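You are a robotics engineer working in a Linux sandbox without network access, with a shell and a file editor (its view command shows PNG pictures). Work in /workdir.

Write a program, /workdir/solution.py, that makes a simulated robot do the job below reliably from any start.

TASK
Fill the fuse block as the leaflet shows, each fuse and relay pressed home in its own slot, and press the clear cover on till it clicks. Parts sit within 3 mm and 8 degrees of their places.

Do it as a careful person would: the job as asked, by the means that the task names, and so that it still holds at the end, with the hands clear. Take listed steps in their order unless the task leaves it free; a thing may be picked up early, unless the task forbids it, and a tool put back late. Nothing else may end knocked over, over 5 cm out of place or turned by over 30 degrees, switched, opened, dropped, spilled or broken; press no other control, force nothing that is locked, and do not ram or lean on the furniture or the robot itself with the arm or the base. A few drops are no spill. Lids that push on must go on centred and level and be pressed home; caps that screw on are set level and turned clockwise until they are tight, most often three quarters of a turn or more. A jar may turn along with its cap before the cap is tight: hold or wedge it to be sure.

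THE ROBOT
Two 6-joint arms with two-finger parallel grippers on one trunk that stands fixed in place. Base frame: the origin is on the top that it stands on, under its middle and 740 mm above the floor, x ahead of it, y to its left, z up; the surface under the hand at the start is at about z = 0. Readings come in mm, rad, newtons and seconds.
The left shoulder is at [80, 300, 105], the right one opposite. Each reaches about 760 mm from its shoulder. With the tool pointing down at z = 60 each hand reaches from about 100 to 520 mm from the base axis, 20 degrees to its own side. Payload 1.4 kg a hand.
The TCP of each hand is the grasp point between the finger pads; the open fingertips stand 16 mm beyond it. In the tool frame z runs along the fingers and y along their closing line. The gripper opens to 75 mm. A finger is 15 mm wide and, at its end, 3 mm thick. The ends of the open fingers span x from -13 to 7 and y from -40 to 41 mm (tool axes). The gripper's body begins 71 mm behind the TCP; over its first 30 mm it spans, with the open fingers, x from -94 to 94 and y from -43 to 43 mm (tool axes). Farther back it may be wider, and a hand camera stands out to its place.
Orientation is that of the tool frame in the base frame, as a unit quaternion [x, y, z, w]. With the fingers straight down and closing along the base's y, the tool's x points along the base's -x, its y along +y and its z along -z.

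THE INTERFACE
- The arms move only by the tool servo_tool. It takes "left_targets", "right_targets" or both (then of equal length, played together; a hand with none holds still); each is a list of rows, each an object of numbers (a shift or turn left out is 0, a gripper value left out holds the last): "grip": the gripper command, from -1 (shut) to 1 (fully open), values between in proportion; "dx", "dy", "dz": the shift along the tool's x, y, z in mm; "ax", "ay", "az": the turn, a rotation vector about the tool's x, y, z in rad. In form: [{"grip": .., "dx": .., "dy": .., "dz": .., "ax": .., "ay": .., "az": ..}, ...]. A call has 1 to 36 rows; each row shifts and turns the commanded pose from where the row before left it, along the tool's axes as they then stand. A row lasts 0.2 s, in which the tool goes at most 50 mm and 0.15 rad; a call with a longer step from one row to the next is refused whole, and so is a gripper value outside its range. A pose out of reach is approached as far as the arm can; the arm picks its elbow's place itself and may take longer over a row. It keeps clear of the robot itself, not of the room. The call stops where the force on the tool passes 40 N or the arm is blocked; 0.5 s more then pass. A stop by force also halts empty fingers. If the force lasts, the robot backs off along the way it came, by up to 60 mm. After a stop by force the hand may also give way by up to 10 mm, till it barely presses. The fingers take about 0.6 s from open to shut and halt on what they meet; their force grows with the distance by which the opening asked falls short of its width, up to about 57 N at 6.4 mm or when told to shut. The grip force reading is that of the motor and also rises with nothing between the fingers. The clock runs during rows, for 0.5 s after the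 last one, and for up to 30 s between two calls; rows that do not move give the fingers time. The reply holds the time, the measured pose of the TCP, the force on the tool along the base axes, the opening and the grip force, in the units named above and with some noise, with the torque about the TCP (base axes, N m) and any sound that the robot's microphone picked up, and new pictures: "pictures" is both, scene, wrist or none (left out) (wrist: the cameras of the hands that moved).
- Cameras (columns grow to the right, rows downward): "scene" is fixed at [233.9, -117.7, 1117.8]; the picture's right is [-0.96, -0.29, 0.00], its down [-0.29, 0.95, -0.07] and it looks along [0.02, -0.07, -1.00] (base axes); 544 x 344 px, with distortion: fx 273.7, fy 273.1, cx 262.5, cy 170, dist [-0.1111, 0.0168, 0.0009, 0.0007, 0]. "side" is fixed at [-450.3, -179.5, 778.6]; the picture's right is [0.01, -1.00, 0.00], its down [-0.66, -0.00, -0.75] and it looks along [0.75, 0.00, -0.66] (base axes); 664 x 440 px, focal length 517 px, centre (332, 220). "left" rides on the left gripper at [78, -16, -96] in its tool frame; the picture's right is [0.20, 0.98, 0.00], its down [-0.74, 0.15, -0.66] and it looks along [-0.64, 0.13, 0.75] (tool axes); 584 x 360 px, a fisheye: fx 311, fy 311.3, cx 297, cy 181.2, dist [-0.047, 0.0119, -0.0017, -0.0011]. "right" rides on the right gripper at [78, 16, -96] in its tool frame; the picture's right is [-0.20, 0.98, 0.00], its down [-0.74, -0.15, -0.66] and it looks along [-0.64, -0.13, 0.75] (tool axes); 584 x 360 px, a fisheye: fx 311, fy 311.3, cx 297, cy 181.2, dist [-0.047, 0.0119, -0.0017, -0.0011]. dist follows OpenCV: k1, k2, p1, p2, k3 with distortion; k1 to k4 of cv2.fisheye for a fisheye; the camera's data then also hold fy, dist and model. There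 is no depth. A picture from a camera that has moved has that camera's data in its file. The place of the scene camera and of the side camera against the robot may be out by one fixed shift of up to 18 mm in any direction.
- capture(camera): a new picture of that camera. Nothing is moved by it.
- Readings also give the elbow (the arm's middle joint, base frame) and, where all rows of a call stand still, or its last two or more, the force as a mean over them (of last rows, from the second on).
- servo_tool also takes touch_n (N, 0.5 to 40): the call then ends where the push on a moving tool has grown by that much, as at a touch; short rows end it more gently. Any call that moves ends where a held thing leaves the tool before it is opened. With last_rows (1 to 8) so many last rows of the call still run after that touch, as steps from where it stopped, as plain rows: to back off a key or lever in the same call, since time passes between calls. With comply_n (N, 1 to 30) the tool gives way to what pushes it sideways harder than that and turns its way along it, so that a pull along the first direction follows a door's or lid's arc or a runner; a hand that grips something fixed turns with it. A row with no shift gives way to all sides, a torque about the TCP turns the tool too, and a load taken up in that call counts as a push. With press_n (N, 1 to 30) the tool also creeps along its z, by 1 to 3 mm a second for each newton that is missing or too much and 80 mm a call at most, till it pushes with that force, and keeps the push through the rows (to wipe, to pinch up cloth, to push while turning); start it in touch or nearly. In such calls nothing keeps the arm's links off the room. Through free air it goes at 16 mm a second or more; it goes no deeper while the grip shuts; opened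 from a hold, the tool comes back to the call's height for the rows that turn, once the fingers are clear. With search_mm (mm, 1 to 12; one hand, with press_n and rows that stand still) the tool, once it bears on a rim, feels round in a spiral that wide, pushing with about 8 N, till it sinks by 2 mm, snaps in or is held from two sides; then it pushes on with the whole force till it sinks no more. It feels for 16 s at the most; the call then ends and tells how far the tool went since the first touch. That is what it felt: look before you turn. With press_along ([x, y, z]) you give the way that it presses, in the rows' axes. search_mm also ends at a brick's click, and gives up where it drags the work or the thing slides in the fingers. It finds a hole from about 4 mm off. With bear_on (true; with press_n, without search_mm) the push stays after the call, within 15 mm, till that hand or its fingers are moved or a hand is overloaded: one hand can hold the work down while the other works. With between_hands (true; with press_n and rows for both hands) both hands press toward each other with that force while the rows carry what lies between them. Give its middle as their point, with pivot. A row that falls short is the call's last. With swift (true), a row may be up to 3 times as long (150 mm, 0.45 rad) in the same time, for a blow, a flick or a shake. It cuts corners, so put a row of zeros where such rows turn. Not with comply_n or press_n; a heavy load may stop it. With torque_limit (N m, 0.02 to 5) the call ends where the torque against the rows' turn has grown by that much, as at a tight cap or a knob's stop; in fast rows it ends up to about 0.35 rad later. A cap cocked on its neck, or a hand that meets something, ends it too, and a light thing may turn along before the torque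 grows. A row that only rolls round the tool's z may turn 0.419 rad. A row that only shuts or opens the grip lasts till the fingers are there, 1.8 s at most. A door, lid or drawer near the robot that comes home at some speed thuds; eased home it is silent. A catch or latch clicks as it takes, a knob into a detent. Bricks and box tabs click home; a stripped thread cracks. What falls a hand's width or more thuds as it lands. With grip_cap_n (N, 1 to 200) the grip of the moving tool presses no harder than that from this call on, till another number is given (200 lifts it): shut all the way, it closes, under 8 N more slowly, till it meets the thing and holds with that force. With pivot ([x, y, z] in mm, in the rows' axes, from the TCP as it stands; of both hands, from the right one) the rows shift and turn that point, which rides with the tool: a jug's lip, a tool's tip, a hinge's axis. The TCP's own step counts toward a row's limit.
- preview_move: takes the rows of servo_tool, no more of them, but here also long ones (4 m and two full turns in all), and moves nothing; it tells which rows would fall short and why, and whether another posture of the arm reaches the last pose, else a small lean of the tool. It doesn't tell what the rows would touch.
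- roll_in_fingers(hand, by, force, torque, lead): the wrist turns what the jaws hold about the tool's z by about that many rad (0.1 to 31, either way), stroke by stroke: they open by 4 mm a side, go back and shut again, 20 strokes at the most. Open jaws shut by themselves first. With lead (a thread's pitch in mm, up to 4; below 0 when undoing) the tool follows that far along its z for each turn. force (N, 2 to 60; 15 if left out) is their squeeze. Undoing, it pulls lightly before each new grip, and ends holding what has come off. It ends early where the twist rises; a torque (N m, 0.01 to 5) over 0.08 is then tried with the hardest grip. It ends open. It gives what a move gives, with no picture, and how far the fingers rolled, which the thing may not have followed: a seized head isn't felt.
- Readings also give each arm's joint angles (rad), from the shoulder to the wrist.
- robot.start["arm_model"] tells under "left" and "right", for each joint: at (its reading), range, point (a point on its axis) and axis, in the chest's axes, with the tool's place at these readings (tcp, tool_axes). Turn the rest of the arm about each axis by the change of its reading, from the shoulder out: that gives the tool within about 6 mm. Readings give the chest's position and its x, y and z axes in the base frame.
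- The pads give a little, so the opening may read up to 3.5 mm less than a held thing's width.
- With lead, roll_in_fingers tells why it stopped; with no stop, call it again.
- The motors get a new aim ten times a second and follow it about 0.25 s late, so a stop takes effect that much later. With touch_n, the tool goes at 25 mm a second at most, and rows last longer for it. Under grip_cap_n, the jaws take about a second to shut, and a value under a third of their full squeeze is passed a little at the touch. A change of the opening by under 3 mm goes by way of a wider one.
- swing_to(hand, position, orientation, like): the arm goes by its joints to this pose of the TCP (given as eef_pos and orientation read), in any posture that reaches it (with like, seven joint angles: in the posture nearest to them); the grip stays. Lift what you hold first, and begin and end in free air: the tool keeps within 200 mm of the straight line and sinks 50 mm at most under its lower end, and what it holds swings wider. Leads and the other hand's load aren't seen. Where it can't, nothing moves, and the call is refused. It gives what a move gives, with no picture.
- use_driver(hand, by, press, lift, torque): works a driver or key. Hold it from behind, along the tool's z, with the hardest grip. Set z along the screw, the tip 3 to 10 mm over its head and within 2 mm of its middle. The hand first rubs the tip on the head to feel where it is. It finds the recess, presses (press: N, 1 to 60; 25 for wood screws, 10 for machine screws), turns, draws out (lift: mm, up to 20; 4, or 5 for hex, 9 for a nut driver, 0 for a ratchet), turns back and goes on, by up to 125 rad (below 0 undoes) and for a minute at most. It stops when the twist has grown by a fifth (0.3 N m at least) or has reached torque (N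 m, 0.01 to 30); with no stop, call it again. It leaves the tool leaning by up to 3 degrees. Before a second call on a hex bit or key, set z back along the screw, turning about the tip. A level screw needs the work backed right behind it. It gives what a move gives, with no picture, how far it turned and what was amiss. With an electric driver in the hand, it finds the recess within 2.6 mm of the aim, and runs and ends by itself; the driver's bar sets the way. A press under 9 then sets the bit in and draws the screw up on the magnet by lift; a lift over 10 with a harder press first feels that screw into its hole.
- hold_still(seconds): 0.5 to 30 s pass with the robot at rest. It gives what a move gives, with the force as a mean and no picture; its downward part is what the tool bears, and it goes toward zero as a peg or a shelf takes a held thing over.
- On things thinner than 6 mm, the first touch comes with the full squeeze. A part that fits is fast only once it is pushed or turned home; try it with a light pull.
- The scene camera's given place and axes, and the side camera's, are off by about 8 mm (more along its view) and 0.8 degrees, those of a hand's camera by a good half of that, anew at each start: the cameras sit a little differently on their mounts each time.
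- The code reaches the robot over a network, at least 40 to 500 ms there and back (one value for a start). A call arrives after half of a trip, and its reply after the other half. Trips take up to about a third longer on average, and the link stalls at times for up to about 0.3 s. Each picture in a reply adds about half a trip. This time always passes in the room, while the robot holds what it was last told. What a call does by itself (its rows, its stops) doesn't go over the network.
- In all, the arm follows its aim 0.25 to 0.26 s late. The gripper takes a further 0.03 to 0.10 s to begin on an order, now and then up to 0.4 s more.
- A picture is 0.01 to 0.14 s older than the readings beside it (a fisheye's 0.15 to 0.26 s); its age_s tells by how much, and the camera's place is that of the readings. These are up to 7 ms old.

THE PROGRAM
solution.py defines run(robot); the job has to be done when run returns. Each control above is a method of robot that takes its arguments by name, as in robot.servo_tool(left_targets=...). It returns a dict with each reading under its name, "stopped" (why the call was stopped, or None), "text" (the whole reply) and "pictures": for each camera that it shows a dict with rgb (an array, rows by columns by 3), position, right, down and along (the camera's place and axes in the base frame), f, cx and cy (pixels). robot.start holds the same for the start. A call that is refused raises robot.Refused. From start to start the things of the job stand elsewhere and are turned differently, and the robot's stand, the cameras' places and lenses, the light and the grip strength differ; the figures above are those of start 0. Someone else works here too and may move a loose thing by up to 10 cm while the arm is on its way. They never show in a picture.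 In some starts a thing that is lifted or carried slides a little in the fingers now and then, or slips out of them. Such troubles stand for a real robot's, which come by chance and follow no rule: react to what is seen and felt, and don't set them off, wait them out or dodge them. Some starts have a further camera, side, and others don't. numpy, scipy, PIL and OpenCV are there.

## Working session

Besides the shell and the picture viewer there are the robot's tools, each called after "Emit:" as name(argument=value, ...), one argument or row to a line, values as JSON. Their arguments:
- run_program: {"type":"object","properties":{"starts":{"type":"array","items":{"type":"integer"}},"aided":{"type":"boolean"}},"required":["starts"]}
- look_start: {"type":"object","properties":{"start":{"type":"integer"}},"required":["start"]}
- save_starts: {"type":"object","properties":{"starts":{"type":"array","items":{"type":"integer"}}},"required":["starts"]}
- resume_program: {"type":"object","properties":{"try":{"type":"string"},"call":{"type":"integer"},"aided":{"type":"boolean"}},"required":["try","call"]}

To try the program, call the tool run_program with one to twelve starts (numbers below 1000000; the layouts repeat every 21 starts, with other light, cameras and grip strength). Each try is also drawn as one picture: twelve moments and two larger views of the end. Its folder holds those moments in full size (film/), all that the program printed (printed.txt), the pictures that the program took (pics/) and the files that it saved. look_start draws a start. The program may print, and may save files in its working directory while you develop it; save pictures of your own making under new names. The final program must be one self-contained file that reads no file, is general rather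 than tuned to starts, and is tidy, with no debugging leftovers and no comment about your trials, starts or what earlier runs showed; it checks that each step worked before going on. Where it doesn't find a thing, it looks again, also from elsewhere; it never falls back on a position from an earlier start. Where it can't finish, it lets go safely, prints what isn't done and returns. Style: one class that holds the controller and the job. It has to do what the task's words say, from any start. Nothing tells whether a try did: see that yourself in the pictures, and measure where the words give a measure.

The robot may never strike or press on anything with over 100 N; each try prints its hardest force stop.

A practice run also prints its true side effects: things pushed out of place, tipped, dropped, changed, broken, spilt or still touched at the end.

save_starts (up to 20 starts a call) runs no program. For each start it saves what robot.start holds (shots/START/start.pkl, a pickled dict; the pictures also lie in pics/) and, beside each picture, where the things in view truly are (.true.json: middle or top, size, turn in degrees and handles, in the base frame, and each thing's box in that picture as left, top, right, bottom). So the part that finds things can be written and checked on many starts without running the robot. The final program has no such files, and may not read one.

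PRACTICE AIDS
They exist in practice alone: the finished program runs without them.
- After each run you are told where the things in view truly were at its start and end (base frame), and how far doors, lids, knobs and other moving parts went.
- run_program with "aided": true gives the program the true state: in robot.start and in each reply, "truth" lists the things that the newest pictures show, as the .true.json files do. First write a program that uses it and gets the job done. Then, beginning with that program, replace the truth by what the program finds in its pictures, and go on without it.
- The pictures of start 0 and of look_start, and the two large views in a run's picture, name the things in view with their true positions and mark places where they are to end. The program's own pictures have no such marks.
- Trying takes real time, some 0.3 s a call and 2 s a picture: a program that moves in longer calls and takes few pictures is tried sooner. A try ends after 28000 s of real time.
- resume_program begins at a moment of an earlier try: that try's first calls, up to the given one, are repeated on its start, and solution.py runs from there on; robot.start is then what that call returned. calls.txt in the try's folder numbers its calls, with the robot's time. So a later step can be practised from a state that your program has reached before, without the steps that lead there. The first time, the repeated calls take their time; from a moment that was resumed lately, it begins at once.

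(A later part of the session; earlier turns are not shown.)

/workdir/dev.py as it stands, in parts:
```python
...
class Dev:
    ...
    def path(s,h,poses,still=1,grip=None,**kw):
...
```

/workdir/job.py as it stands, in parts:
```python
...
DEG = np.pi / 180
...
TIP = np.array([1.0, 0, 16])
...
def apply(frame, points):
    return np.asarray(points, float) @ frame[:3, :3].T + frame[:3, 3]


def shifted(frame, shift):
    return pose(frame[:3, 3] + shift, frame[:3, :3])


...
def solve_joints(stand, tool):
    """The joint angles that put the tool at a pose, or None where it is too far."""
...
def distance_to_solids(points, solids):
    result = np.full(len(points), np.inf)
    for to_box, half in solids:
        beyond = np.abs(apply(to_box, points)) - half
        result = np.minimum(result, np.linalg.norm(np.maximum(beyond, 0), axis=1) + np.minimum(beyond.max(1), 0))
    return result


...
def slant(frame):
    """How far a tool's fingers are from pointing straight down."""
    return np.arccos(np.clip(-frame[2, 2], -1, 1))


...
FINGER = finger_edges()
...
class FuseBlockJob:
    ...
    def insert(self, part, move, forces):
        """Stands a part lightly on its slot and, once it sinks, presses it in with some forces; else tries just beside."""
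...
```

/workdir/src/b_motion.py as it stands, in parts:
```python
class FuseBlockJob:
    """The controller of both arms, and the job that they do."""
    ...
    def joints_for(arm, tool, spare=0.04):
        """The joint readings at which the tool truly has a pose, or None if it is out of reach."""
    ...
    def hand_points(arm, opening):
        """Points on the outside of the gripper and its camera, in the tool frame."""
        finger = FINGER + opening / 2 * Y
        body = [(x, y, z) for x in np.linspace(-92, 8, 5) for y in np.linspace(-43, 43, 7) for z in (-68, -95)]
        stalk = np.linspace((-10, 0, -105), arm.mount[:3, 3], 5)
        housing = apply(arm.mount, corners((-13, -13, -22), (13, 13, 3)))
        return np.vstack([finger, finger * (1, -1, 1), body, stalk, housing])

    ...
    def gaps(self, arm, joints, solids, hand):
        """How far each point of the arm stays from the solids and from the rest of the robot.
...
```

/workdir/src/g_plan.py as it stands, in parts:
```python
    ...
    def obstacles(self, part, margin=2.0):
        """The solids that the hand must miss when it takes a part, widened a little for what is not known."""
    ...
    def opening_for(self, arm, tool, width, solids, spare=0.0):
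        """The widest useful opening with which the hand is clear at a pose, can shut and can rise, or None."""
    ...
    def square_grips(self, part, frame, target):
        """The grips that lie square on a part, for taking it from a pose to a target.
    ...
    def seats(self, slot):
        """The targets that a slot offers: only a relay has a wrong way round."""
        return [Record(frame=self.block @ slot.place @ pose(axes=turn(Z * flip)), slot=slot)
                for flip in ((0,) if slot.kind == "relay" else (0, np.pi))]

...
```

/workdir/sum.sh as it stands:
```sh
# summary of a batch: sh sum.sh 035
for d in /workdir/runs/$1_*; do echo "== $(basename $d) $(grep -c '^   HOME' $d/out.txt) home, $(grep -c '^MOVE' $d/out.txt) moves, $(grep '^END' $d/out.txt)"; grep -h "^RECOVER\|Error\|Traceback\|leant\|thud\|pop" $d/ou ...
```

Emit:
run_program(
  starts=[52,64,66,76,71,77],
  aided=true,
)

```text
start 52: the program ran to its end; ended at 1507 s after 736 calls; force stops 0; side effects: none; picture: runs/047_start52/film.png
truly, at the start (base frame, mm): blue small fuse middle [375.0, -5.0, 10.0], turned -67.0 degrees; yellow small fuse middle [156.0, -106.0, 10.0], turned -125.0 degrees; blue small fuse middle [93.0, -99.0, 10.0], turned -39.0 degrees; red small fuse middle [283.0, 1.0, 10.0], turned 143.0 degrees; green maxi fuse middle [387.0, -65.0, 5.0], turned -149.0 degrees; orange maxi fuse middle [264.0, -371.0, 5.0], turned -163.0 degrees; green maxi fuse middle [111.0, -51.0, 5.0], turned 40.0 degrees; white cube relay middle [281.0, -301.0, 19.0], turned 118.0 degrees; grey cube relay middle [574.0, -218.0, 19.0], turned -126.0 degrees; grey cube relay middle [417.0, -430.0, 19.0], turned -123.0 degrees; clear fuse cover middle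 [645.0, -380.0, 33.0], turned 131.0 degrees; relay holder middle [534.0, -442.0, 9.0], turned -45.0 degrees; leaflet middle [564.0, -21.0, 133.0], turned -45.0 degrees; fuse holder middle [180.0, -32.0, 9.0], turned -45.0 degrees
truly, at the end (base frame, mm): blue small fuse middle [321.0, -224.0, 47.0], turned 135.0 degrees; yellow small fuse middle [346.0, -248.0, 47.0], turned 135.0 degrees; blue small fuse middle [371.0, -273.0, 47.0], turned -45.0 degrees; red small fuse middle [296.0, -199.0, 47.0], turned 135.0 degrees; green maxi fuse middle [409.0, -267.0, 49.0], turned 135.0 degrees; green maxi fuse middle [327.0, -185.0, 48.0], turned 135.0 degrees; white cube relay middle [359.0, -153.0, 52.0], turned -45.0 degrees; grey cube relay middle [441.0, -235.0, 52.0], turned -45.0 degrees; grey cube relay middle [399.0, -195.0, 52.0], turned -45.0 degrees; clear fuse cover middle [375.0, -219.0, 66.0], turned 135.0 degrees
blue small: dropped for practice
green maxi: dropped for practice
white relay: dropped for practice
black cover: dropped for practice
All parts are home and the cover is on.

start 64: the program ran to its end; ended at 1559 s after 698 calls; force stops 0; side effects: none; picture: runs/047_start64/film.png
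truly, at the start (base frame, mm): red small fuse middle [188.0, 159.0, 10.0], turned 19.0 degrees; blue small fuse middle [136.0, -272.0, 10.0], turned 159.0 degrees; yellow small fuse middle [341.0, 185.0, 10.0], turned 144.0 degrees; blue small fuse middle [155.0, -121.0, 10.0], turned 144.0 degrees; red small fuse middle [132.0, 28.0, 10.0], turned 9.0 degrees; green maxi fuse middle [104.0, -107.0, 5.0], turned 39.0 degrees; orange maxi fuse middle [377.0, 120.0, 5.0], turned 39.0 degrees; green maxi fuse middle [403.0, -4.0, 5.0], turned 134.0 degrees; white cube relay middle [310.0, -540.0, 19.0], turned 36.0 degrees; grey cube relay middle [381.0, -116.0, 19.0], turned -143.0 degrees; grey cube relay middle [373.0, -306.0, 19.0], turned 18.0 degrees; clear fuse cover middle [436.0, -454.0, 33.0], turned -104.0 degrees; relay holder middle [215.0, -440.0, 9.0], turned -90.0 degrees; fuse holder middle [255.0, 100.0, 9.0], turned -90.0 degrees; leaflet middle [565.0, -78.0, 133.0], turned -91.0 degrees
truly, at the end (base frame, mm): red small fuse middle [219.0, -100.0, 47.0], turned -90.0 degrees; blue small fuse middle [219.0, -135.0, 47.0], turned -90.0 degrees; yellow small fuse middle [219.0, -170.0, 47.0], turned 90.0 degrees; blue small fuse middle [219.0, -205.0, 47.0], turned 90.0 degrees; red small fuse middle [219.0, -240.0, 47.0], turned -90.0 degrees; green maxi fuse middle [123.0, -508.0, 5.0], turned 15.0 degrees; orange maxi fuse middle [250.0, -170.0, 48.0], turned 90.0 degrees; green maxi fuse middle [250.0, -112.0, 48.0], turned 90.0 degrees; white cube relay middle [310.0, -540.0, 19.0], turned 36.0 degrees; grey cube relay middle [381.0, -116.0, 19.0], turned -143.0 degrees; grey cube relay middle [373.0, -306.0, 19.0], turned 18.0 degrees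; clear fuse cover middle [436.0, -454.0, 33.0], turned -104.0 degrees; relay holder middle [215.0, -440.0, 9.0], turned -90.0 degrees
yellow small: dropped for practice
blue small: there is no clear way
green maxi: dropped for practice
Not done: green maxi, white relay, grey relay, grey relay, black cover

start 66: the program ran to its end; ended at 1120 s after 498 calls; force stops 0; side effects: none; picture: runs/047_start66/film.png
truly, at the start (base frame, mm): red small fuse middle [295.0, 46.0, 10.0], turned -110.0 degrees; blue small fuse middle [527.0, -206.0, 3.0], turned -143.0 degrees; yellow small fuse middle [76.0, -56.0, 3.0], turned -126.0 degrees; blue small fuse middle [231.0, 11.0, 10.0], turned -14.0 degrees; red small fuse middle [308.0, -39.0, 10.0], turned 87.0 degrees; green maxi fuse middle [413.0, -87.0, 5.0], turned 131.0 degrees; orange maxi fuse middle [349.0, -16.0, 5.0], turned 138.0 degrees; green maxi fuse middle [105.0, -63.0, 5.0], turned -52.0 degrees; white cube relay middle [562.0, -270.0, 19.0], turned 59.0 degrees; grey cube relay middle [472.0, -140.0, 19.0], turned -11.0 degrees; grey cube relay middle [349.0, -376.0, 19.0], turned 20.0 degrees; clear fuse cover middle [691.0, -374.0, 33.0], turned -27.0 degrees; relay holder middle [534.0, -442.0, 9.0], turned -45.0 degrees; fuse holder middle [180.0, -32.0, 9.0], turned -45.0 degrees; leaflet middle [548.0, 1.0, 133.0], turned -47.0 degrees
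truly, at the end (base frame, mm): red small fuse middle [395.0, -298.0, 47.0], turned -45.0 degrees; blue small fuse middle [370.0, -273.0, 47.0], turned -45.0 degrees; yellow small fuse middle [346.0, -248.0, 47.0], turned 135.0 degrees; blue small fuse middle [321.0, -224.0, 47.0], turned -45.0 degrees; red small fuse middle [296.0, -199.0, 47.0], turned 135.0 degrees; green maxi fuse middle [327.0, -185.0, 48.0], turned 135.0 degrees; orange maxi fuse middle [368.0, -226.0, 48.0], turned 135.0 degrees; green maxi fuse middle [409.0, -267.0, 48.0], turned 135.0 degrees; white cube relay middle [358.0, -153.0, 52.0], turned -45.0 degrees; grey cube relay middle [440.0, -235.0, 52.0], turned -45.0 degrees; grey cube relay middle [400.0, -194.0, 52.0], turned -45.0 degrees; clear fuse cover middle [375.0, -219.0, 66.0], turned -45.0 degrees
yellow small: dropped for practice
orange maxi: dropped for practice
black cover: dropped for practice
All parts are home and the cover is on.

start 76: the program ran to its end; ended at 1202 s after 591 calls; force stops 1, the hardest at 40 N; side effects: none; picture: runs/047_start76/film.png
truly, at the start (base frame, mm): red small fuse middle [463.0, -100.0, 10.0], turned -76.0 degrees; blue small fuse middle [520.0, -119.0, 10.0], turned -35.0 degrees; yellow small fuse middle [142.0, -134.0, 10.0], turned -104.0 degrees; blue small fuse middle [357.0, -15.0, 10.0], turned -167.0 degrees; red small fuse middle [165.0, 69.0, 10.0], turned -77.0 degrees; green maxi fuse middle [325.0, -52.0, 5.0], turned -143.0 degrees; orange maxi fuse middle [168.0, -191.0, 5.0], turned -17.0 degrees; green maxi fuse middle [431.0, -52.0, 5.0], turned 147.0 degrees; white cube relay middle [566.0, -322.0, 19.0], turned -41.0 degrees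; grey cube relay middle [314.0, -341.0, 19.0], turned -37.0 degrees; grey cube relay middle [228.0, -308.0, 19.0], turned -126.0 degrees; clear fuse cover middle [709.0, -348.0, 33.0], turned -142.0 degrees; relay holder middle [534.0, -442.0, 9.0], turned -45.0 degrees; fuse holder middle [180.0, -32.0, 9.0], turned -45.0 degrees; leaflet middle [593.0, -1.0, 133.0], turned -45.0 degrees
truly, at the end (base frame, mm): red small fuse middle [395.0, -298.0, 47.0], turned -45.0 degrees; blue small fuse middle [321.0, -223.0, 47.0], turned -45.0 degrees; yellow small fuse middle [346.0, -248.0, 48.0], turned -45.0 degrees; blue small fuse middle [371.0, -273.0, 47.0], turned 135.0 degrees; red small fuse middle [296.0, -199.0, 47.0], turned -45.0 degrees; green maxi fuse middle [409.0, -267.0, 49.0], turned 135.0 degrees; orange maxi fuse middle [368.0, -226.0, 48.0], turned -45.0 degrees; green maxi fuse middle [327.0, -185.0, 48.0], turned 135.0 degrees; white cube relay middle [718.0, -235.0, 14.0], turned -57.0 degrees; grey cube relay middle [441.0, -235.0, 52.0], turned -46.0 degrees; grey cube relay middle [400.0, -194.0, 52.0], turned -45.0 degrees; clear fuse cover middle [561.0, -532.0, 42.0], turned 162.0 degrees
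red small: dropped for practice
orange maxi: the hand was stopped above it
orange maxi: dropped for practice
white relay: dropped for practice
white relay: the fingers did not close on it squarely
white relay: dropped for practice
white relay: no hand can take it
white relay: no hand can take it
white relay: no hand can take it
white relay: no hand can take it
white relay: no hand can take it
white relay: no hand can take it
white relay: no hand can take it
white relay: no hand can take it
white relay: no hand can take it
Not done: white relay, black cover

start 71: the program ran to its end; ended at 2066 s after 850 calls; force stops 0; side effects: none; picture: runs/047_start71/film.png
truly, at the start (base frame, mm): red small fuse middle [373.0, -95.0, 3.0], turned -138.0 degrees; blue small fuse middle [546.0, -133.0, 10.0], turned -116.0 degrees; yellow small fuse middle [220.0, -162.0, 10.0], turned 72.0 degrees; blue small fuse middle [88.0, -73.0, 10.0], turned 45.0 degrees; red small fuse middle [83.0, 54.0, 10.0], turned 175.0 degrees; green maxi fuse middle [257.0, 149.0, 5.0], turned -34.0 degrees; orange maxi fuse middle [260.0, 35.0, 5.0], turned -103.0 degrees; green maxi fuse middle [367.0, -12.0, 5.0], turned 118.0 degrees; white cube relay middle [501.0, -301.0, 19.0], turned -131.0 degrees; grey cube relay middle [568.0, -202.0, 19.0], turned 52.0 degrees; grey cube relay middle [348.0, -549.0, 19.0], turned 124.0 degrees; clear fuse cover middle [680.0, -370.0, 33.0], turned -72.0 degrees; relay holder middle [534.0, -442.0, 9.0], turned -45.0 degrees; fuse holder middle [180.0, -32.0, 9.0], turned -45.0 degrees; leaflet middle [556.0, 41.0, 133.0], turned -45.0 degrees
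truly, at the end (base frame, mm): red small fuse middle [296.0, -199.0, 47.0], turned 135.0 degrees; blue small fuse middle [370.0, -273.0, 47.0], turned -45.0 degrees; yellow small fuse middle [346.0, -248.0, 47.0], turned 135.0 degrees; blue small fuse middle [321.0, -224.0, 47.0], turned -45.0 degrees; red small fuse middle [395.0, -297.0, 47.0], turned 135.0 degrees; green maxi fuse middle [409.0, -267.0, 48.0], turned 135.0 degrees; orange maxi fuse middle [368.0, -226.0, 48.0], turned -45.0 degrees; green maxi fuse middle [327.0, -185.0, 48.0], turned 135.0 degrees; white cube relay middle [359.0, -153.0, 52.0], turned -46.0 degrees; grey cube relay middle [400.0, -194.0, 52.0], turned -46.0 degrees; grey cube relay middle [441.0, -236.0, 52.0], turned -45.0 degrees; clear fuse cover middle [375.0, -219.0, 66.0], turned -45.0 degrees
red small: dropped for practice
orange maxi: dropped for practice
grey relay: dropped for practice
black cover: dropped for practice
black cover: the fingers did not close on it squarely
black cover: there is no clear way
All parts are home and the cover is on.

start 77: the program ran to its end; ended at 690 s after 282 calls; force stops 0; side effects: none; picture: runs/047_start77/film.png
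truly, at the start (base frame, mm): red small fuse middle [197.0, 552.0, 10.0], turned 154.0 degrees; blue small fuse middle [184.0, 324.0, 10.0], turned -174.0 degrees; yellow small fuse middle [425.0, 344.0, 10.0], turned 104.0 degrees; blue small fuse middle [429.0, 507.0, 10.0], turned -42.0 degrees; red small fuse middle [176.0, 483.0, 10.0], turned -166.0 degrees; green maxi fuse middle [164.0, 279.0, 5.0], turned -13.0 degrees; orange maxi fuse middle [264.0, 708.0, 5.0], turned -147.0 degrees; green maxi fuse middle [444.0, 659.0, 5.0], turned 44.0 degrees; white cube relay middle [287.0, -148.0, 19.0], turned -40.0 degrees; grey cube relay middle [157.0, -3.0, 19.0], turned 69.0 degrees; grey cube relay middle [440.0, 231.0, 19.0], turned -130.0 degrees; clear fuse cover middle [537.0, -16.0, 33.0], turned -65.0 degrees; leaflet middle [625.0, 361.0, 133.0], turned -89.0 degrees; fuse holder middle [305.0, 550.0, 9.0], turned -90.0 degrees; relay holder middle [265.0, 10.0, 9.0], turned -90.0 degrees
truly, at the end (base frame, mm): red small fuse middle [269.0, 350.0, 48.0], turned 90.0 degrees; blue small fuse middle [269.0, 315.0, 47.0], turned 90.0 degrees; yellow small fuse middle [269.0, 280.0, 47.0], turned 90.0 degrees; blue small fuse middle [269.0, 245.0, 47.0], turned -90.0 degrees; red small fuse middle [116.0, 361.0, 3.0], turned 79.0 degrees; green maxi fuse middle [164.0, 279.0, 5.0], turned -13.0 degrees; orange maxi fuse middle [264.0, 708.0, 5.0], turned -147.0 degrees; green maxi fuse middle [444.0, 659.0, 5.0], turned 44.0 degrees; white cube relay middle [287.0, -148.0, 19.0], turned -40.0 degrees; grey cube relay middle [157.0, -3.0, 19.0], turned 69.0 degrees; grey cube relay middle [440.0, 231.0, 19.0], turned -130.0 degrees; clear fuse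 cover middle [537.0, -16.0, 33.0], turned -65.0 degrees; fuse holder middle [305.0, 550.0, 9.0], turned -90.0 degrees; thermostat box middle [-390.0, -560.0, 20.0], turned 180.0 degrees
red small: dropped for practice
red small: no hand can take it
red small: no hand can take it
red small: no hand can take it
red small: no hand can take it
red small: no hand can take it
red small: no hand can take it
red small: no hand can take it
red small: no hand can take it
red small: no hand can take it
red small: no hand can take it
red small: no hand can take it
red small: no hand can take it
Not done: red small, green maxi, orange maxi, green maxi, white relay, grey relay, grey relay, black cover
```

```bash
cd /workdir; sh sum.sh 047 | grep ==; echo == 64; grep -B8 -A8 "RECOVER.*no clear way" runs/047_start64/out.txt | grep -v "miss\|worths\|scan" | cut -c1-220; sed -n '/^DROP green/,$p' runs/047_start64/out.txt | grep -v "miss\|worths" | cut -c1-190 | head -50; echo == 76; sed -n '/^DROP white/,$p' runs/047_start76/out.txt | grep -v "miss\|worths\|scan\|peak" | cut -c1-200 | head -48; echo == 77;  sed -n '/^DROP red/,$p' runs/047_start77/out.txt | grep -v "miss\|worths\|scan\|peak" | cut -c1-200 | head -10
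```

```text
== 047_start52 12 home, 23 moves, END 1507 736 cpu 96 05:04:13
== 047_start64 7 home, 25 moves, END 1559 698 cpu 124 05:02:39
== 047_start66 12 home, 19 moves, END 1120 498 cpu 58 04:56:39
== 047_start71 12 home, 24 moves, END 2066 839 cpu 147 05:12:27
== 047_start76 10 home, 20 moves, END 1202 591 cpu 98 04:58:51
== 047_start77 4 home, 5 moves, END 689 282 cpu 92 04:50:32
== 64
      ! 209 480  ['heard: snap'] w 0.20
      press 12.00 True True [-1.1 -0.6 12.6]
   HOME 484
MOVE n 211 t 484 blue small at [ 102. -125.  -31.] right  y 5 5 open 19.10 19.10 HOME [-35. -41.   0.]
      ! 213 489  ["right hand out of reach, approached as far as the arm can: row 15 (row 15: the arm would meet the robot's body; short by 5.0 mm and 0.017 rad)"] w 19.10
      ! 215 494  ["right hand out of reach, approached as far as the arm can: row 16 (row 16: the arm would meet the robot's body; short by 4.0 mm and 0.017 rad)"] w 19.10
      ! 217 498  ["right hand out of reach, approached as far as the arm can: row 16 (row 16: the arm would meet the robot's body; short by 5.0 mm and 0.017 rad)"] w 19.10
RECOVER 217 there is no clear way w 19.10 False
FIND AGAIN 218 blue small
   parts rw[372, 49] rg[137, 114] rg[-54, 121] mg[-170, 148]/90 mg[-59, -152]/90 mo[-286, 120]/90 sr[-329, -72] cb[285, 178]
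SURVEY 220 503
DROP green maxi 4 5 [-0. 44. 75.]
RECOVER 459 dropped for practice w 0.00 True
FIND AGAIN 461 green maxi
      resolve maxi green True [1.14 0.83 0.8  0.37 0.76 0.8  0.8  0.17] True
   parts rw[372, 49] rg[137, 114] rg[-54, 121] mg[-5, 26]/90 mg[-59, -152]/90 mo[-286, 120]/90 cb[285, 178]
MOVE n 468 t 1091 green maxi at [-5. 26.  4.] right  x 0 0 open 43.20 43.20 to [-9. 27.  4.]
      confirm 0.83 0.87 0.88 0.00 [-0.14 -0.08  2.1   0.04 -0.28 -0.01]
       T-me [-2.1  0.8  0.6] yaw 64.0 tilt 90 (me 90)
      closed 27.70 [-0.33 -1.15 -0.01]
MOVE n 481 t 1116 green maxi at [-1. 34.  4.] right  x 40 50 open 43.20 43.20 HOME [-58. -10.   0.]
      confirm -0.14 0.59 0.91 0.00 [-0.79 -0.12 -0.55  0.01 -0.71 -0.01]
       T-me [-1.7  0.4  0.7] yaw 34.0 tilt 90 (me 90)
      closed 28.10 [-0.22  0.52  0.28]
      held True 12 moved [-0.94 -0.15 -0.76] [-0.23  0.05  0.23] [0.64 0.9 ] w 28.10 T-me [-2.6  1.5  0.7] yaw 33.0 tilt 90 (me 90)
      held False 21 moved [-0.28  0.28  0.65] [ 0.14 -0.15 -0.13] [0.92 0.75] w 28.10 T-me [-3.2  0.3  0.5] yaw 90.0 tilt 0 (me 0)
      note [ 0.    0.   -0.48  1.35 -2.46 12.  ] False T-me [-2.8  0.3  0.5] yaw 90.0 tilt 1 (me 1)
      press 12.00 True False [4.1 2.3 9.7]
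      note [ 0.43  1.3  -7.43 11.  ] False T-me [-2.1 -0.2  0.7] yaw 90.0 tilt 0 (me 0)
      press 20.00 True False [ 6.   0.5 13.5]
      press 28.00 False False [ 6.   0.5 13.5]
      press 12.00 True False [-0.5  1.1 13.1]
      ! 509 1170  ['heard: snap'] w 0.20
      press 20.00 True True [-1.4  0.3 15.7]
   HOME 1173
MOVE n 511 t 1173 green maxi at [ -59. -152.  -40.] right  x 0 0 open 43.20 43.20 to [-8. 26.  4.]
      confirm 0.78 0.78 0.89 0.00 [-0.13 -0.23 -0.29 -0.02 -0.14 -0.01]
       T-me [-1.6 -1.5  0.8] yaw 39.0 tilt 90 (me 90)
      closed 27.80 [ 0.06 -0.   -0.08]
MOVE n 523 t 1200 green maxi at [ 0. 32.  4.] right  x 40 50 open 43.20 43.20 SLOT [ -0. -10.   0.]
      confirm -0.17 0.58 0.90 0.00 [-1.47 -0.03 -1.57  0.01 -0.9   0.  ]
       T-me [-1.4 -0.1  0.6] yaw 39.0 tilt 90 (me 90)
      closed 28.00 [-0.91  0.48 -0.12]
      held True 12 moved [ 0.95 -0.12  0.56] [ 0.19 -0.09 -0.23] [0.57 0.93] w 28.00 T-me [-2.1  0.9  0.8] yaw 39.0 tilt 90 (me 90)
      held False 14 moved [-0.03  0.04  0.25] [ 0.04 -0.3   0.01] [0.87 0.65] w 28.00 T-me [-2.3  1.1 -0.4] yaw 90.0 tilt 1 (me 0)
      note [ 0.    0.    0.07  1.14 -1.89 12.  ] False T-me [-2.5  0.3 -0.5] yaw 90.0 tilt 1 (me 1)
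      press 12.00 False False [1.9 1.4 5.2]
      note [ 0.58  1.13 -6.13 10.  ] False T-me [-2.3  1.1  0.1] yaw 90.0 tilt 1 (me 1)
FIND AGAIN 547 green maxi
      resolve maxi green True [ 0.97  0.26  0.73  0.    0.77 -0.18  0.27  0.99] True
   parts rw[372, 49] rg[137, 114] rg[-54, 121] mg[1, -10] mo[-286, 120]/90 cb[285, 178]
MOVE n 553 t 1256 green maxi at [  1. -10.  18.] right  x 0 0 open 43.20 43.20 to [ 345. -135.  -31.]
      confirm 0.80 0.81 0.49 0.00 [-0.04 -1.07 -0.01 -0.03 -0.02 -0.67]
       T-me [-2.7  0.  -0.2] yaw 90.0 tilt 1 (me 0)
      closed 27.80 [ 0.01 -0.01 -0.41]
FIND AGAIN 566 green maxi
      resolve maxi green True [0.99 0.36 0.75 1.12 0.59 0.8  0.87 0.12] True
   parts rw[372, 49] rg[137, 114] rg[-54, 121] mg[352, -130]/90 mo[-286, 120]/90 cb[285, 178]
MOVE n 572 t 1298 orange maxi at [-286.  120.  -40.] right  z 25 25 open 48.30 48.30 to [-8. 26.  4.]
      confirm 0.88 0.88 0.86 0.09 [-0.21 -0.6   0.88 -0.04 -0.41 -0.11]
       T-me [-3.4  1.7  1.3] yaw 39.0 tilt 90 (me 90)
== 76
DROP white relay 4 14 [152.  87.  98.]
      ! 411 802  ['heard: thud'] w 41.30
RECOVER 412 dropped for practice w 0.00 True
FIND AGAIN 414 white relay
      resolve relay grey True [ -0.07  -0.22  -0.68 -39.12   0.17   0.     0.2    0.  ] False
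      resolve relay grey True [ -0.12  -0.12  -0.4  -17.07   0.12   0.     0.2    0.  ] False
      resolve relay white True [ 1.13  0.81  0.76 -1.19  0.89  0.56  0.5   0.  ] True
   parts rg[-41, -166] rg[44, -129] rw[255, 236]/90 cb[328, 146]
MOVE n 437 t 855 black cover at [328. 146.  12.] right askew y 56 55 open 27.96 27.20 to [ 255. -225.    4.]
      confirm -0.29 0.82 0.20 1.00 [ 0.64  0.57 -0.94 -0.12 -0.04  0.77]
       T-me [-7.2 -2.6  1.5] yaw -142.0 tilt 0 (me 0)
      closed 14.80 [0.13 3.04 4.03]
RECOVER 445 the fingers did not close on it squarely w 28.20 False
FIND AGAIN 446 black cover
      cover [ 715.07 -342.58   47.94] [-0.1  -0.08] 0.97
      cover [ 715.23 -342.44   47.58] [-0.61 -0.03] 0.98
   parts rg[-41, -166] rg[44, -129] rw[255, 236]/90 cb[324, 148]
MOVE n 458 t 894 black cover at [324. 148.  13.] right  y 65 65 open 27.20 27.20 to [ 255. -225.    4.]
      confirm 0.41 0.82 0.03 1.00 [ 0.1   0.32 -1.01  0.07  0.22 -3.04]
       T-me [-5.9 -1.7  1.4] yaw -143.0 tilt 0 (me 0)
      closed 13.60 [ 0.2   0.52 -0.76]
DROP black cover 12 23 [343. -52. 137.]
      ! 467 915  ['heard: thud', "right hand out of reach, approached as far as the arm can: row 1 (row 1: the arm can't take that pose from this posture; short by 0.0 mm and 0.07 rad)"] w 27.40
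RECOVER 468 dropped for practice w 0.30 True
FIND AGAIN 470 black cover
      cover [ 566.24 -533.37   47.64] [-0.1  -0.12] 0.47
      cover [ 567.13 -535.04   45.78] [-1.45 -0.05] 0.43
      cover [ 569.48 -537.89   47.88] [0.32 0.12] 0.28
      cover [ 566.92 -533.6    55.28] [0.44 0.01] 0.56
      cover [ 567.52 -537.35   49.66] [-0.27  0.16] 0.28
      cover [ 566.29 -534.17   56.58] [0.5  0.06] 0.77
   parts rg[-41, -166] rg[44, -129] rw[255, 236]/90 cb[354, -93]
FIND AGAIN 489 white relay
      resolve relay white True [ 1.13  0.86  0.95 -1.35  0.96  0.29  0.44  0.  ] True
   parts rg[-41, -166] rg[44, -129] rw[255, 236]/90 cb[354, -93]
FIND AGAIN 495 white relay
      resolve relay white True [ 1.11  0.83  0.95 -1.07  0.94  0.45  0.34  0.  ] True
   parts rg[-41, -166] rg[44, -129] rw[255, 236]/90 cb[354, -93]
FIND AGAIN 501 white relay
      resolve relay white True [ 1.14  0.84  0.92 -1.68  0.93  0.59  0.45  0.  ] True
   parts rg[-41, -166] rg[44, -129] rw[256, 235]/90 cb[354, -93]
MOVE n 507 t 1010 grey relay at [ -41. -166.  -19.] right  x 0 0 open 41.40 41.40 HOME [ 0. 35.  0.]
      confirm 0.94 0.68 0.21 0.00 [ 0.41  0.64  0.03 -0.    0.09 -0.77]
       T-me [-6.7 -0.9  0. ] yaw -126.0 tilt 0 (me 0)
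      closed 27.10 [-0.3   0.04 -0.4 ]
      held False 13 moved [-0.33  0.08 -0.74] [-0.24 -0.13  0.48] [0.91 0.43] w 27.10 T-me [-6.7 -1.6  0.6] yaw -46.0 tilt 1 (me 1)
      note [ 0.    0.   -0.18 -0.26 -1.9  16.  ] False T-me [-6.9  0.4  0.9] yaw -46.0 tilt 1 (me 0)
      press 12.00 True False [-0.6  0.4 10.3]
== 77
DROP red small 10 20 [-158.  -60.   85.]
      ! 137 338  ['heard: thud'] w 31.90
RECOVER 138 dropped for practice w 0.00 True
FIND AGAIN 140 red small
      resolve small red True [ 0.37  0.28 -0.22  1.39  0.15  0.    0.24  1.  ] False
      resolve small red True [ 0.41  0.06 -0.22 -1.12  0.1   0.5   0.29  1.  ] False
      resolve small red True [1.28 0.76 0.86 0.36 0.87 0.86 0.96 0.  ] True
   parts rg[285, -152] rg[50, 130] rw[429, -20] mg[-376, 138]/90 mg[7, -148]/90 mo[-435, -51]/90 sr[-274, -114] sb[-228, 118] sr[-81, -192]/90 cb[297, 227]
MOVE n 162 t 395 red small at [-274. -114.  -31.] left  x 0 0 open 33.10 33.10 HOME [-70. -41.   0.]
      confirm 0.83 0.83 0.12 0.00 [-0.32 -0.16 -0.08 -0.03 -0.    0.01]
```

```bash
cd /workdir; grep "MOVE\|RECOVER\|HOME\|SURVEY\|would meet\|DROP" runs/047_start64/out.txt | cut -c1-170 | sed -n '8,80p'; echo; grep "MOVE\|RECOVER\|HOME\|SURVEY\|would meet\|DROP" runs/046_start64/out.txt | cut -c1-170 | sed -n '10,52p'
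```

```text
RECOVER 146 dropped for practice w 0.00 True
MOVE n 164 t 404 yellow small at [-197.    1.  -24.] right  x 0 0 open 33.10 33.10 to [-5. 29.  3.]
MOVE n 177 t 430 yellow small at [ 0. 32.  3.] right  x 40 50 open 33.10 33.10 HOME [  0. -41.   0.]
   HOME 484
MOVE n 211 t 484 blue small at [ 102. -125.  -31.] right  y 5 5 open 19.10 19.10 HOME [-35. -41.   0.]
      ! 213 489  ["right hand out of reach, approached as far as the arm can: row 15 (row 15: the arm would meet the robot's body; short by 5.0 mm and 0.017 rad)"] w 19.1
      ! 215 494  ["right hand out of reach, approached as far as the arm can: row 16 (row 16: the arm would meet the robot's body; short by 4.0 mm and 0.017 rad)"] w 19.1
      ! 217 498  ["right hand out of reach, approached as far as the arm can: row 16 (row 16: the arm would meet the robot's body; short by 5.0 mm and 0.017 rad)"] w 19.1
RECOVER 217 there is no clear way w 19.10 False
SURVEY 220 503
SURVEY 303 735
MOVE n 353 t 851 blue small at [ 102. -123.  -31.] right askew y 31 30 open 17.32 19.10 to [-0. 33.  7.]
MOVE n 374 t 915 blue small at [ 3. 36.  3.] right  x 0 0 open 33.10 33.10 to [-6. 32.  3.]
MOVE n 387 t 942 blue small at [ 1. 34.  3.] right  x 40 50 open 33.10 33.10 HOME [-35. -41.   0.]
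   HOME 989
MOVE n 414 t 989 red small at [-331.  -71.  -31.] right  x 15 15 open 24.10 33.10 HOME [-70. -41.   0.]
   HOME 1031
MOVE n 435 t 1031 green maxi at [-170.  148.  -40.] right  x 10 10 open 43.20 43.20 to [-8. 25.  4.]
MOVE n 448 t 1057 green maxi at [ 1. 35.  4.] right  x 0 0 open 43.20 43.20 to [-8. 25.  4.]
DROP green maxi 4 5 [-0. 44. 75.]
RECOVER 459 dropped for practice w 0.00 True
MOVE n 468 t 1091 green maxi at [-5. 26.  4.] right  x 0 0 open 43.20 43.20 to [-9. 27.  4.]
MOVE n 481 t 1116 green maxi at [-1. 34.  4.] right  x 40 50 open 43.20 43.20 HOME [-58. -10.   0.]
   HOME 1173
MOVE n 511 t 1173 green maxi at [ -59. -152.  -40.] right  x 0 0 open 43.20 43.20 to [-8. 26.  4.]
MOVE n 523 t 1200 green maxi at [ 0. 32.  4.] right  x 40 50 open 43.20 43.20 SLOT [ -0. -10.   0.]
MOVE n 553 t 1256 green maxi at [  1. -10.  18.] right  x 0 0 open 43.20 43.20 to [ 345. -135.  -31.]
MOVE n 572 t 1298 orange maxi at [-286.  120.  -40.] right  z 25 25 open 48.30 48.30 to [-8. 26.  4.]
MOVE n 586 t 1333 orange maxi at [ 1. 30.  4.] right  x 40 50 open 43.20 43.20 HOME [ -0. -10.   0.]
   HOME 1390
MOVE n 621 t 1390 green maxi at [ 352. -130.  -39.] right  x 0 0 open 43.20 43.20 to [ 335. -138.  -40.]
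MOVE n 634 t 1421 green maxi at [ 345. -137.  -40.] right  x 0 0 open 43.20 43.20 to [ 335. -138.  -40.]
MOVE n 647 t 1448 green maxi at [ 347. -135.  -40.] right  x 0 0 open 43.20 43.20 to [ 335. -138.  -40.]
MOVE n 659 t 1474 green maxi at [ 347. -136.  -40.] right  x 0 0 open 43.20 43.20 to [ 335. -138.  -40.]
MOVE n 672 t 1502 green maxi at [ 345. -136.  -40.] right  x 0 0 open 43.20 43.20 to [ 335. -138.  -40.]
MOVE n 685 t 1530 green maxi at [ 345. -135.  -40.] right  x 0 0 open 43.20 43.20 to [ 335. -138.  -40.]

MOVE n 177 t 407 yellow small at [-0. 32.  3.] right  x 40 50 open 33.10 33.10 HOME [ -0. -41.   0.]
DROP yellow small 25 26 [-11. -51.  75.]
RECOVER 188 dropped for practice w 0.00 True
MOVE n 197 t 446 yellow small at [-22. -39.   3.] right  x 0 0 open 33.10 33.10 to [-6. 30.  3.]
MOVE n 209 t 471 yellow small at [ 1. 33.  3.] right  x 40 50 open 33.10 33.10 HOME [ -0. -41.   0.]
      ! 232 506  ["right hand out of reach, approached as far as the arm can: row 3 (row 3: the arm would meet the robot's body; short by 4.0 mm and 0.017 rad)"] w 17.60
   HOME 524
MOVE n 244 t 524 blue small at [ 102. -124.  -31.] right  y 5 5 open 19.10 19.10 HOME [-35. -41.   0.]
      ! 246 530  ["right hand out of reach, approached as far as the arm can: row 15 (row 15: the arm would meet the robot's body; short by 3.0 mm and 0.017 rad)"] w 19.1
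      ! 250 537  ["right hand out of reach, approached as far as the arm can: row 1 (row 1: the arm would meet the robot's body; short by 6.0 mm and 0.017 rad)"] w 19.10
RECOVER 250 the arm was stopped on its way w 19.10 False
MOVE n 268 t 577 blue small at [ 102. -123.  -31.] right  y 30 30 open 12.10 19.10 HOME [-35. -41.   0.]
   HOME 618
MOVE n 288 t 618 red small at [-199. -127.  -31.] right  x 0 0 open 33.10 33.10 HOME [-70. -41.   0.]
   HOME 660
MOVE n 308 t 660 green maxi at [-169.  148.  -40.] right  x 5 5 open 43.20 43.20 to [-9. 28.  4.]
MOVE n 322 t 688 green maxi at [-0. 31.  4.] right  x 40 50 open 43.20 43.20 HOME [-58. -10.   0.]
DROP green maxi 8 27 [ -0.  76. 156.]
RECOVER 334 dropped for practice w 0.00 True
MOVE n 355 t 746 green maxi at [ -58. -152.  -39.] right  x 0 0 open 43.20 43.20 to [-8. 26.  4.]
MOVE n 368 t 775 green maxi at [ 0. 33.  4.] right  x 40 50 open 43.20 43.20 HOME [-58. -10.   0.]
   HOME 837
MOVE n 398 t 837 green maxi at [ 24. 186. -40.] right  x 30 30 open 43.20 43.20 to [-8. 26.  4.]
MOVE n 410 t 859 green maxi at [ 3. 34.  4.] right  x 40 50 open 43.20 43.20 SLOT [  0. -10.   0.]
      ! 428 892  ["right hand out of reach, approached as far as the arm can: row 3 (row 3: the arm would meet the robot's body; short by 4.0 mm and 0.017 rad)"] w 28.00
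MOVE n 442 t 912 green maxi at [  1. -10.  19.] right  x 0 0 open 43.20 43.20 to [ 345. -135.  -31.]
MOVE n 462 t 954 orange maxi at [-284.  121.  -40.] right  z 25 25 open 48.30 48.30 to [-8. 26.  4.]
MOVE n 475 t 987 orange maxi at [-1. 32.  4.] right  x 40 50 open 43.20 43.20 HOME [  0. -10.   0.]
   HOME 1044
MOVE n 510 t 1044 green maxi at [ 332. -137.  -40.] right  x 0 0 open 43.20 43.20 to [59. 33.  4.]
MOVE n 522 t 1073 green maxi at [71. 34.  4.] right  x 50 40 open 43.20 43.20 HOME [ 58. -10.   0.]
   HOME 1134
MOVE n 557 t 1134 grey relay at [138. 114. -20.] right  y 0 0 open 41.40 41.40 HOME [58. 35.  0.]
DROP grey relay 14 21 [ 64.  68. 113.]
RECOVER 567 dropped for practice w 0.00 True
MOVE n 591 t 1202 grey relay at [-54. 122. -20.] right  y 0 0 open 41.40 41.40 HOME [58. 35.  0.]
   HOME 1245
MOVE n 618 t 1268 grey relay at [173. 218. -31.] right askew x 20 5 open 51.30 41.40 to [ 435. -135.  -18.]
DROP grey relay 25 26 [ 442. -132.   49.]
RECOVER 628 dropped for practice w 0.00 True
MOVE n 646 t 1340 grey relay at [413. -25. -30.] right  y 40 40 open 41.40 41.40 to [ 346. -137.  -31.]
MOVE n 664 t 1380 grey relay at [ 347. -138.  -19.] right  y 0 0 open 41.40 41.40 HOME [-0. 35.  0.]
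   HOME 1430
```

```bash
cd /workdir; cat > tmp/t_dbg.py <<'E'
import sys; sys.path.insert(0,'/workdir')
from devutil import *
def load(run,n):
    d,n=pickle.load(open('/workdir/runs/%s/state_%d.pkl'%(run,n),'rb')); j=FuseBlockJob.__new__(FuseBlockJob); j.failed_grips=[]; vars(j).update(d); j.trace=lambda *a:None
    return j
def why(j,arm,tool,width,solids):
    q=j.joints_for(arm,tool)
    if q is None: return 'no ik %s'%solve_joints(arm.stand,tool)
    if j.joints_for(arm,shifted(tool,45*Z)) is None: return 'no rise'
    hand=j.hand_points(arm,width+5); g=j.gaps(arm,q,[],hand); d=distance_to_solids(apply(tool,hand),solids); c=distance_to_solids(apply(tool,j.hand_points(arm,width)[:2*len(FINGER)]),solids)
    need=np.full(len(g),4.); need[:len(hand)]=np.linalg.norm((hand-TIP)*(1,0,1),axis=1)*.035-.8; k=(g-need).argmin(); k2=(d-need[:len(hand)]).argmin()
    return 'q %s self %.1f at %s | things %.1f at %s | closed %.1f -> %s'%(q,(g-need)[k],hand[k] if k<len(hand) else k-len(hand),(d-need[:len(hand)])[k2],hand[k2],c.min(),j.opening_for(arm,tool,width,solids))
if __name__=='__main__':
    j=load('047_start64',553); print(j.shyness,j.failed_grips,j.block[:3,3],j.worker.stand[:3,3])
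    p=[p for p in j.parts if p.kind=='maxi' and p.frame[2,2]>.9 and not p.home][0]; slot=j.slots[7]; solids=j.obstacles(p)
    for seat in j.seats(slot):
        for g in j.square_grips(p,p.frame,seat):
            if slant(p.frame@g.pick)<36*DEG and round(slant(p.frame@g.pick)/DEG)%10==0:
                t=seat.frame@g.grip; print('xyz'[np.abs(g.axes[:,1]).argmax()],round(slant(t)/DEG),t[:3,2],'PICK',j.opening_for(j.worker,p.frame@g.pick,g.width,solids),'PLACE',why(j,j.worker,t,g.width,solids))
E
python3 tmp/t_dbg.py | cut -c1-220
```

```text
0 [] [ 261.62 -170.53   44.  ] [  60.   -300.    101.85]
x 30 [-0.5   0.   -0.87] PICK 43.2 PLACE no ik [ 0.29  0.1   2.    1.56 -0.15 -2.89]
x 20 [-0.34  0.   -0.94] PICK 43.2 PLACE no ik [ 0.33 -0.07  2.13  1.42 -0.12 -2.83]
x 10 [-0.17  0.   -0.98] PICK 43.2 PLACE no ik [ 0.38 -0.24  2.25  1.3  -0.07 -2.76]
x 0 [-0.  0. -1.] PICK 43.2 PLACE no ik [ 0.45 -0.41  2.38  1.17 -0.   -2.68]
x 10 [ 0.17 -0.   -0.98] PICK 43.2 PLACE no ik [ 0.55 -0.57  2.51  1.07  0.09 -2.59]
x 20 [ 0.34 -0.   -0.94] PICK None PLACE no ik [ 0.68 -0.73  2.63  0.97  0.21 -2.49]
x 30 [ 0.5  -0.   -0.87] PICK None PLACE no ik [ 0.84 -0.86  2.74  0.9   0.38 -2.37]
x 30 [-0.5   0.   -0.87] PICK None PLACE no rise
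x 20 [-0.34  0.   -0.94] PICK None PLACE no rise
x 10 [-0.17  0.   -0.98] PICK None PLACE q [ 0.26  0.1   2.01  1.21 -0.07  0.23] self 66.5 at [ 104.54    8.48 -104.4 ] | things 3.8 at [-7.5 17.1 16. ] | closed 3.3 -> 43.2
x 0 [-0.  0. -1.] PICK None PLACE q [ 0.29 -0.06  2.13  1.08 -0.03  0.26] self 62.4 at [ 104.54    8.48 -104.4 ] | things 3.9 at [-7.5 17.1 16. ] | closed 3.4 -> 43.2
x 10 [ 0.17 -0.   -0.98] PICK None PLACE q [ 0.33 -0.23  2.25  0.96  0.03  0.3 ] self 52.6 at [ 104.54    8.48 -104.4 ] | things 3.9 at [ 6.5 17.1 16. ] | closed 3.3 -> 43.2
x 20 [ 0.34 -0.   -0.94] PICK None PLACE q [ 0.39 -0.4   2.38  0.85  0.11  0.34] self 37.7 at [ 104.54    8.48 -104.4 ] | things 3.9 at [ 6.5 17.1 16. ] | closed 3.3 -> 43.2
x 30 [ 0.5  -0.   -0.87] PICK None PLACE q [ 0.46 -0.57  2.5   0.74  0.2   0.38] self 30.0 at [ 104.54    8.48 -104.4 ] | things 3.9 at [ 6.5 17.1 16. ] | closed 3.3 -> 43.2
y 30 [-0.   -0.5  -0.87] PICK 22.9 PLACE no ik [ 0.56 -0.06  2.13  1.37  0.43  2.2 ]
y 20 [-0.   -0.34 -0.94] PICK 22.9 PLACE q [ 0.43 -0.16  2.2   1.27  0.29  2.  ] self 95.5 at [-92. -43. -68.] | things 3.9 at [ 6.5   6.95 16.  ] | closed 3.3 -> 22.9
y 10 [-0.   -0.17 -0.98] PICK 22.9 PLACE q [ 0.29 -0.24  2.26  1.18  0.14  1.84] self 92.1 at [-92. -43. -68.] | things 3.9 at [ 6.5   6.95 16.  ] | closed 3.3 -> 22.9
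y 0 [-0. -0. -1.] PICK 22.9 PLACE q [ 0.14 -0.27  2.31  1.12 -0.02  1.68] self 89.1 at [-67. -43. -68.] | things 3.9 at [-7.5   6.95 16.  ] | closed 3.4 -> 22.9
y 10 [ 0.    0.17 -0.98] PICK 22.9 PLACE q [-0.02 -0.27  2.35  1.08 -0.2   1.53] self 87.6 at [-67. -43. -68.] | things 3.8 at [-7.5   6.95 16.  ] | closed 3.3 -> 22.9
y 20 [ 0.    0.34 -0.94] PICK 22.9 PLACE q [-0.16 -0.23  2.37  1.07 -0.37  1.37] self 87.6 at [-42. -43. -68.] | things 3.8 at [-7.5   6.95 16.  ] | closed 3.3 -> 22.9
y 30 [ 0.    0.5  -0.87] PICK None PLACE q [-0.28 -0.15  2.39  1.06 -0.53  1.22] self 87.2 at [-42. -43. -68.] | things 3.8 at [-7.5   6.95 16.  ] | closed 3.3 -> 22.9
y 30 [-0.   -0.5  -0.87] PICK 22.9 PLACE q [ 0.8   0.21  2.04  1.29  0.33 -0.73] self 84.7 at [  99.22   33.93 -104.41] | things -3.0 at [-98.    -6.95 -56.  ] | closed -2.0 -> 22.9
y 20 [-0.   -0.34 -0.94] PICK 22.9 PLACE q [ 0.73  0.08  2.1   1.22  0.23 -0.84] self 94.3 at [  99.22   33.93 -104.41] | things 3.8 at [-7.5   6.95 16.  ] | closed 3.3 -> 22.9
y 10 [-0.   -0.17 -0.98] PICK 22.9 PLACE q [ 0.65 -0.04  2.15  1.15  0.11 -0.94] self 102.3 at [  99.22   33.93 -104.41] | things 3.8 at [-7.5   6.95 16.  ] | closed 3.3 -> 22.9
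y 0 [-0. -0. -1.] PICK 22.9 PLACE q [ 0.54 -0.15  2.21  1.09 -0.03 -1.05] self 103.7 at [  8.  43. -68.] | things 3.9 at [-7.5   6.95 16.  ] | closed 3.4 -> 22.9
y 10 [ 0.    0.17 -0.98] PICK None PLACE q [ 0.42 -0.23  2.25  1.06 -0.19 -1.17] self 98.6 at [  8.  43. -68.] | things 3.9 at [ 6.5   6.95 16.  ] | closed 3.3 -> 22.9
y 20 [ 0.    0.34 -0.94] PICK None PLACE q [ 0.27 -0.29  2.29  1.05 -0.36 -1.31] self 94.3 at [  8.  43. -68.] | things 3.9 at [ 6.5   6.95 16.  ] | closed 3.3 -> 22.9
y 30 [ 0.    0.5  -0.87] PICK None PLACE q [ 0.12 -0.3   2.32  1.06 -0.55 -1.46] self 90.9 at [  8.  43. -68.] | things 3.9 at [ 6.5   6.95 16.  ] | closed 3.3 -> 22.9
x 30 [ 0.5  -0.   -0.87] PICK 43.2 PLACE q [ 0.46 -0.57  2.5   0.74  0.2   0.38] self 30.0 at [ 104.54    8.48 -104.4 ] | things 3.9 at [ 6.5 17.1 16. ] | closed 3.3 -> 43.2
x 20 [ 0.34 -0.   -0.94] PICK 43.2 PLACE q [ 0.39 -0.4   2.38  0.85  0.11  0.34] self 37.7 at [ 104.54    8.48 -104.4 ] | things 3.9 at [ 6.5 17.1 16. ] | closed 3.3 -> 43.2
x 10 [ 0.17 -0.   -0.98] PICK 43.2 PLACE q [ 0.33 -0.23  2.25  0.96  0.03  0.3 ] self 52.7 at [ 104.54    8.48 -104.4 ] | things 3.9 at [ 6.5 17.1 16. ] | closed 3.3 -> 43.2
x 0 [ 0. -0. -1.] PICK 43.2 PLACE q [ 0.29 -0.06  2.13  1.08 -0.03  0.26] self 62.4 at [ 104.54    8.48 -104.4 ] | things 3.9 at [-7.5 17.1 16. ] | closed 3.4 -> 43.2
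x 10 [-0.17  0.   -0.98] PICK 43.2 PLACE q [ 0.26  0.1   2.01  1.21 -0.07  0.23] self 66.5 at [ 104.54    8.48 -104.4 ] | things 3.8 at [-7.5 17.1 16. ] | closed 3.3 -> 43.2
x 20 [-0.34  0.   -0.94] PICK None PLACE no rise
x 30 [-0.5   0.   -0.87] PICK None PLACE no rise
x 30 [ 0.5  -0.   -0.87] PICK None PLACE no ik [ 0.84 -0.86  2.74  0.9   0.38 -2.37]
x 20 [ 0.34 -0.   -0.94] PICK None PLACE no ik [ 0.68 -0.73  2.63  0.97  0.21 -2.49]
x 10 [ 0.17 -0.   -0.98] PICK None PLACE no ik [ 0.55 -0.57  2.51  1.07  0.09 -2.59]
x 0 [ 0. -0. -1.] PICK None PLACE no ik [ 0.45 -0.41  2.38  1.17 -0.   -2.68]
x 10 [-0.17  0.   -0.98] PICK None PLACE no ik [ 0.38 -0.24  2.25  1.3  -0.07 -2.76]
x 20 [-0.34  0.   -0.94] PICK None PLACE no ik [ 0.33 -0.07  2.13  1.42 -0.12 -2.83]
x 30 [-0.5   0.   -0.87] PICK None PLACE no ik [ 0.29  0.1   2.    1.56 -0.15 -2.89]
y 30 [ 0.    0.5  -0.87] PICK 22.9 PLACE q [ 0.12 -0.3   2.32  1.06 -0.55 -1.46] self 90.9 at [  8.  43. -68.] | things 3.9 at [ 6.5   6.95 16.  ] | closed 3.3 -> 22.9
y 20 [ 0.    0.34 -0.94] PICK 22.9 PLACE q [ 0.27 -0.29  2.29  1.05 -0.36 -1.31] self 94.3 at [  8.  43. -68.] | things 3.9 at [ 6.5   6.95 16.  ] | closed 3.3 -> 22.9
y 10 [ 0.    0.17 -0.98] PICK 22.9 PLACE q [ 0.42 -0.23  2.25  1.06 -0.19 -1.17] self 98.6 at [  8.  43. -68.] | things 3.9 at [ 6.5   6.95 16.  ] | closed 3.3 -> 22.9
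y 0 [ 0.  0. -1.] PICK 22.9 PLACE q [ 0.54 -0.15  2.21  1.09 -0.03 -1.05] self 103.7 at [  8.  43. -68.] | things 3.9 at [-7.5   6.95 16.  ] | closed 3.4 -> 22.9
y 10 [-0.   -0.17 -0.98] PICK 22.9 PLACE q [ 0.65 -0.04  2.15  1.15  0.11 -0.94] self 102.3 at [  99.22   33.93 -104.41] | things 3.8 at [-7.5   6.95 16.  ] | closed 3.3 -> 22.9
y 20 [-0.   -0.34 -0.94] PICK 22.9 PLACE q [ 0.73  0.08  2.1   1.22  0.23 -0.84] self 94.3 at [  99.22   33.93 -104.41] | things 3.8 at [-7.5   6.95 16.  ] | closed 3.3 -> 22.9
y 30 [-0.   -0.5  -0.87] PICK None PLACE q [ 0.8   0.21  2.04  1.29  0.33 -0.73] self 84.7 at [  99.22   33.93 -104.41] | things -3.0 at [-98.     6.95 -56.  ] | closed -2.0 -> 22.9
y 30 [ 0.    0.5  -0.87] PICK 22.9 PLACE q [-0.28 -0.15  2.39  1.06 -0.53  1.22] self 87.2 at [-42. -43. -68.] | things 3.8 at [-7.5   6.95 16.  ] | closed 3.3 -> 22.9
y 20 [ 0.    0.34 -0.94] PICK 22.9 PLACE q [-0.16 -0.23  2.37  1.07 -0.37  1.37] self 87.6 at [-42. -43. -68.] | things 3.8 at [-7.5   6.95 16.  ] | closed 3.3 -> 22.9
y 10 [ 0.    0.17 -0.98] PICK 22.9 PLACE q [-0.02 -0.27  2.35  1.08 -0.2   1.53] self 87.6 at [-67. -43. -68.] | things 3.8 at [-7.5   6.95 16.  ] | closed 3.3 -> 22.9
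y 0 [ 0.  0. -1.] PICK 22.9 PLACE q [ 0.14 -0.27  2.31  1.12 -0.02  1.68] self 89.1 at [-67. -43. -68.] | things 3.9 at [-7.5   6.95 16.  ] | closed 3.4 -> 22.9
y 10 [-0.   -0.17 -0.98] PICK None PLACE q [ 0.29 -0.24  2.26  1.18  0.14  1.84] self 92.1 at [-92. -43. -68.] | things 3.9 at [ 6.5   6.95 16.  ] | closed 3.3 -> 22.9
y 20 [-0.   -0.34 -0.94] PICK None PLACE q [ 0.43 -0.16  2.2   1.27  0.29  2.  ] self 95.5 at [-92. -43. -68.] | things 3.9 at [ 6.5   6.95 16.  ] | closed 3.3 -> 22.9
y 30 [-0.   -0.5  -0.87] PICK None PLACE no ik [ 0.56 -0.06  2.13  1.37  0.43  2.2 ]
```

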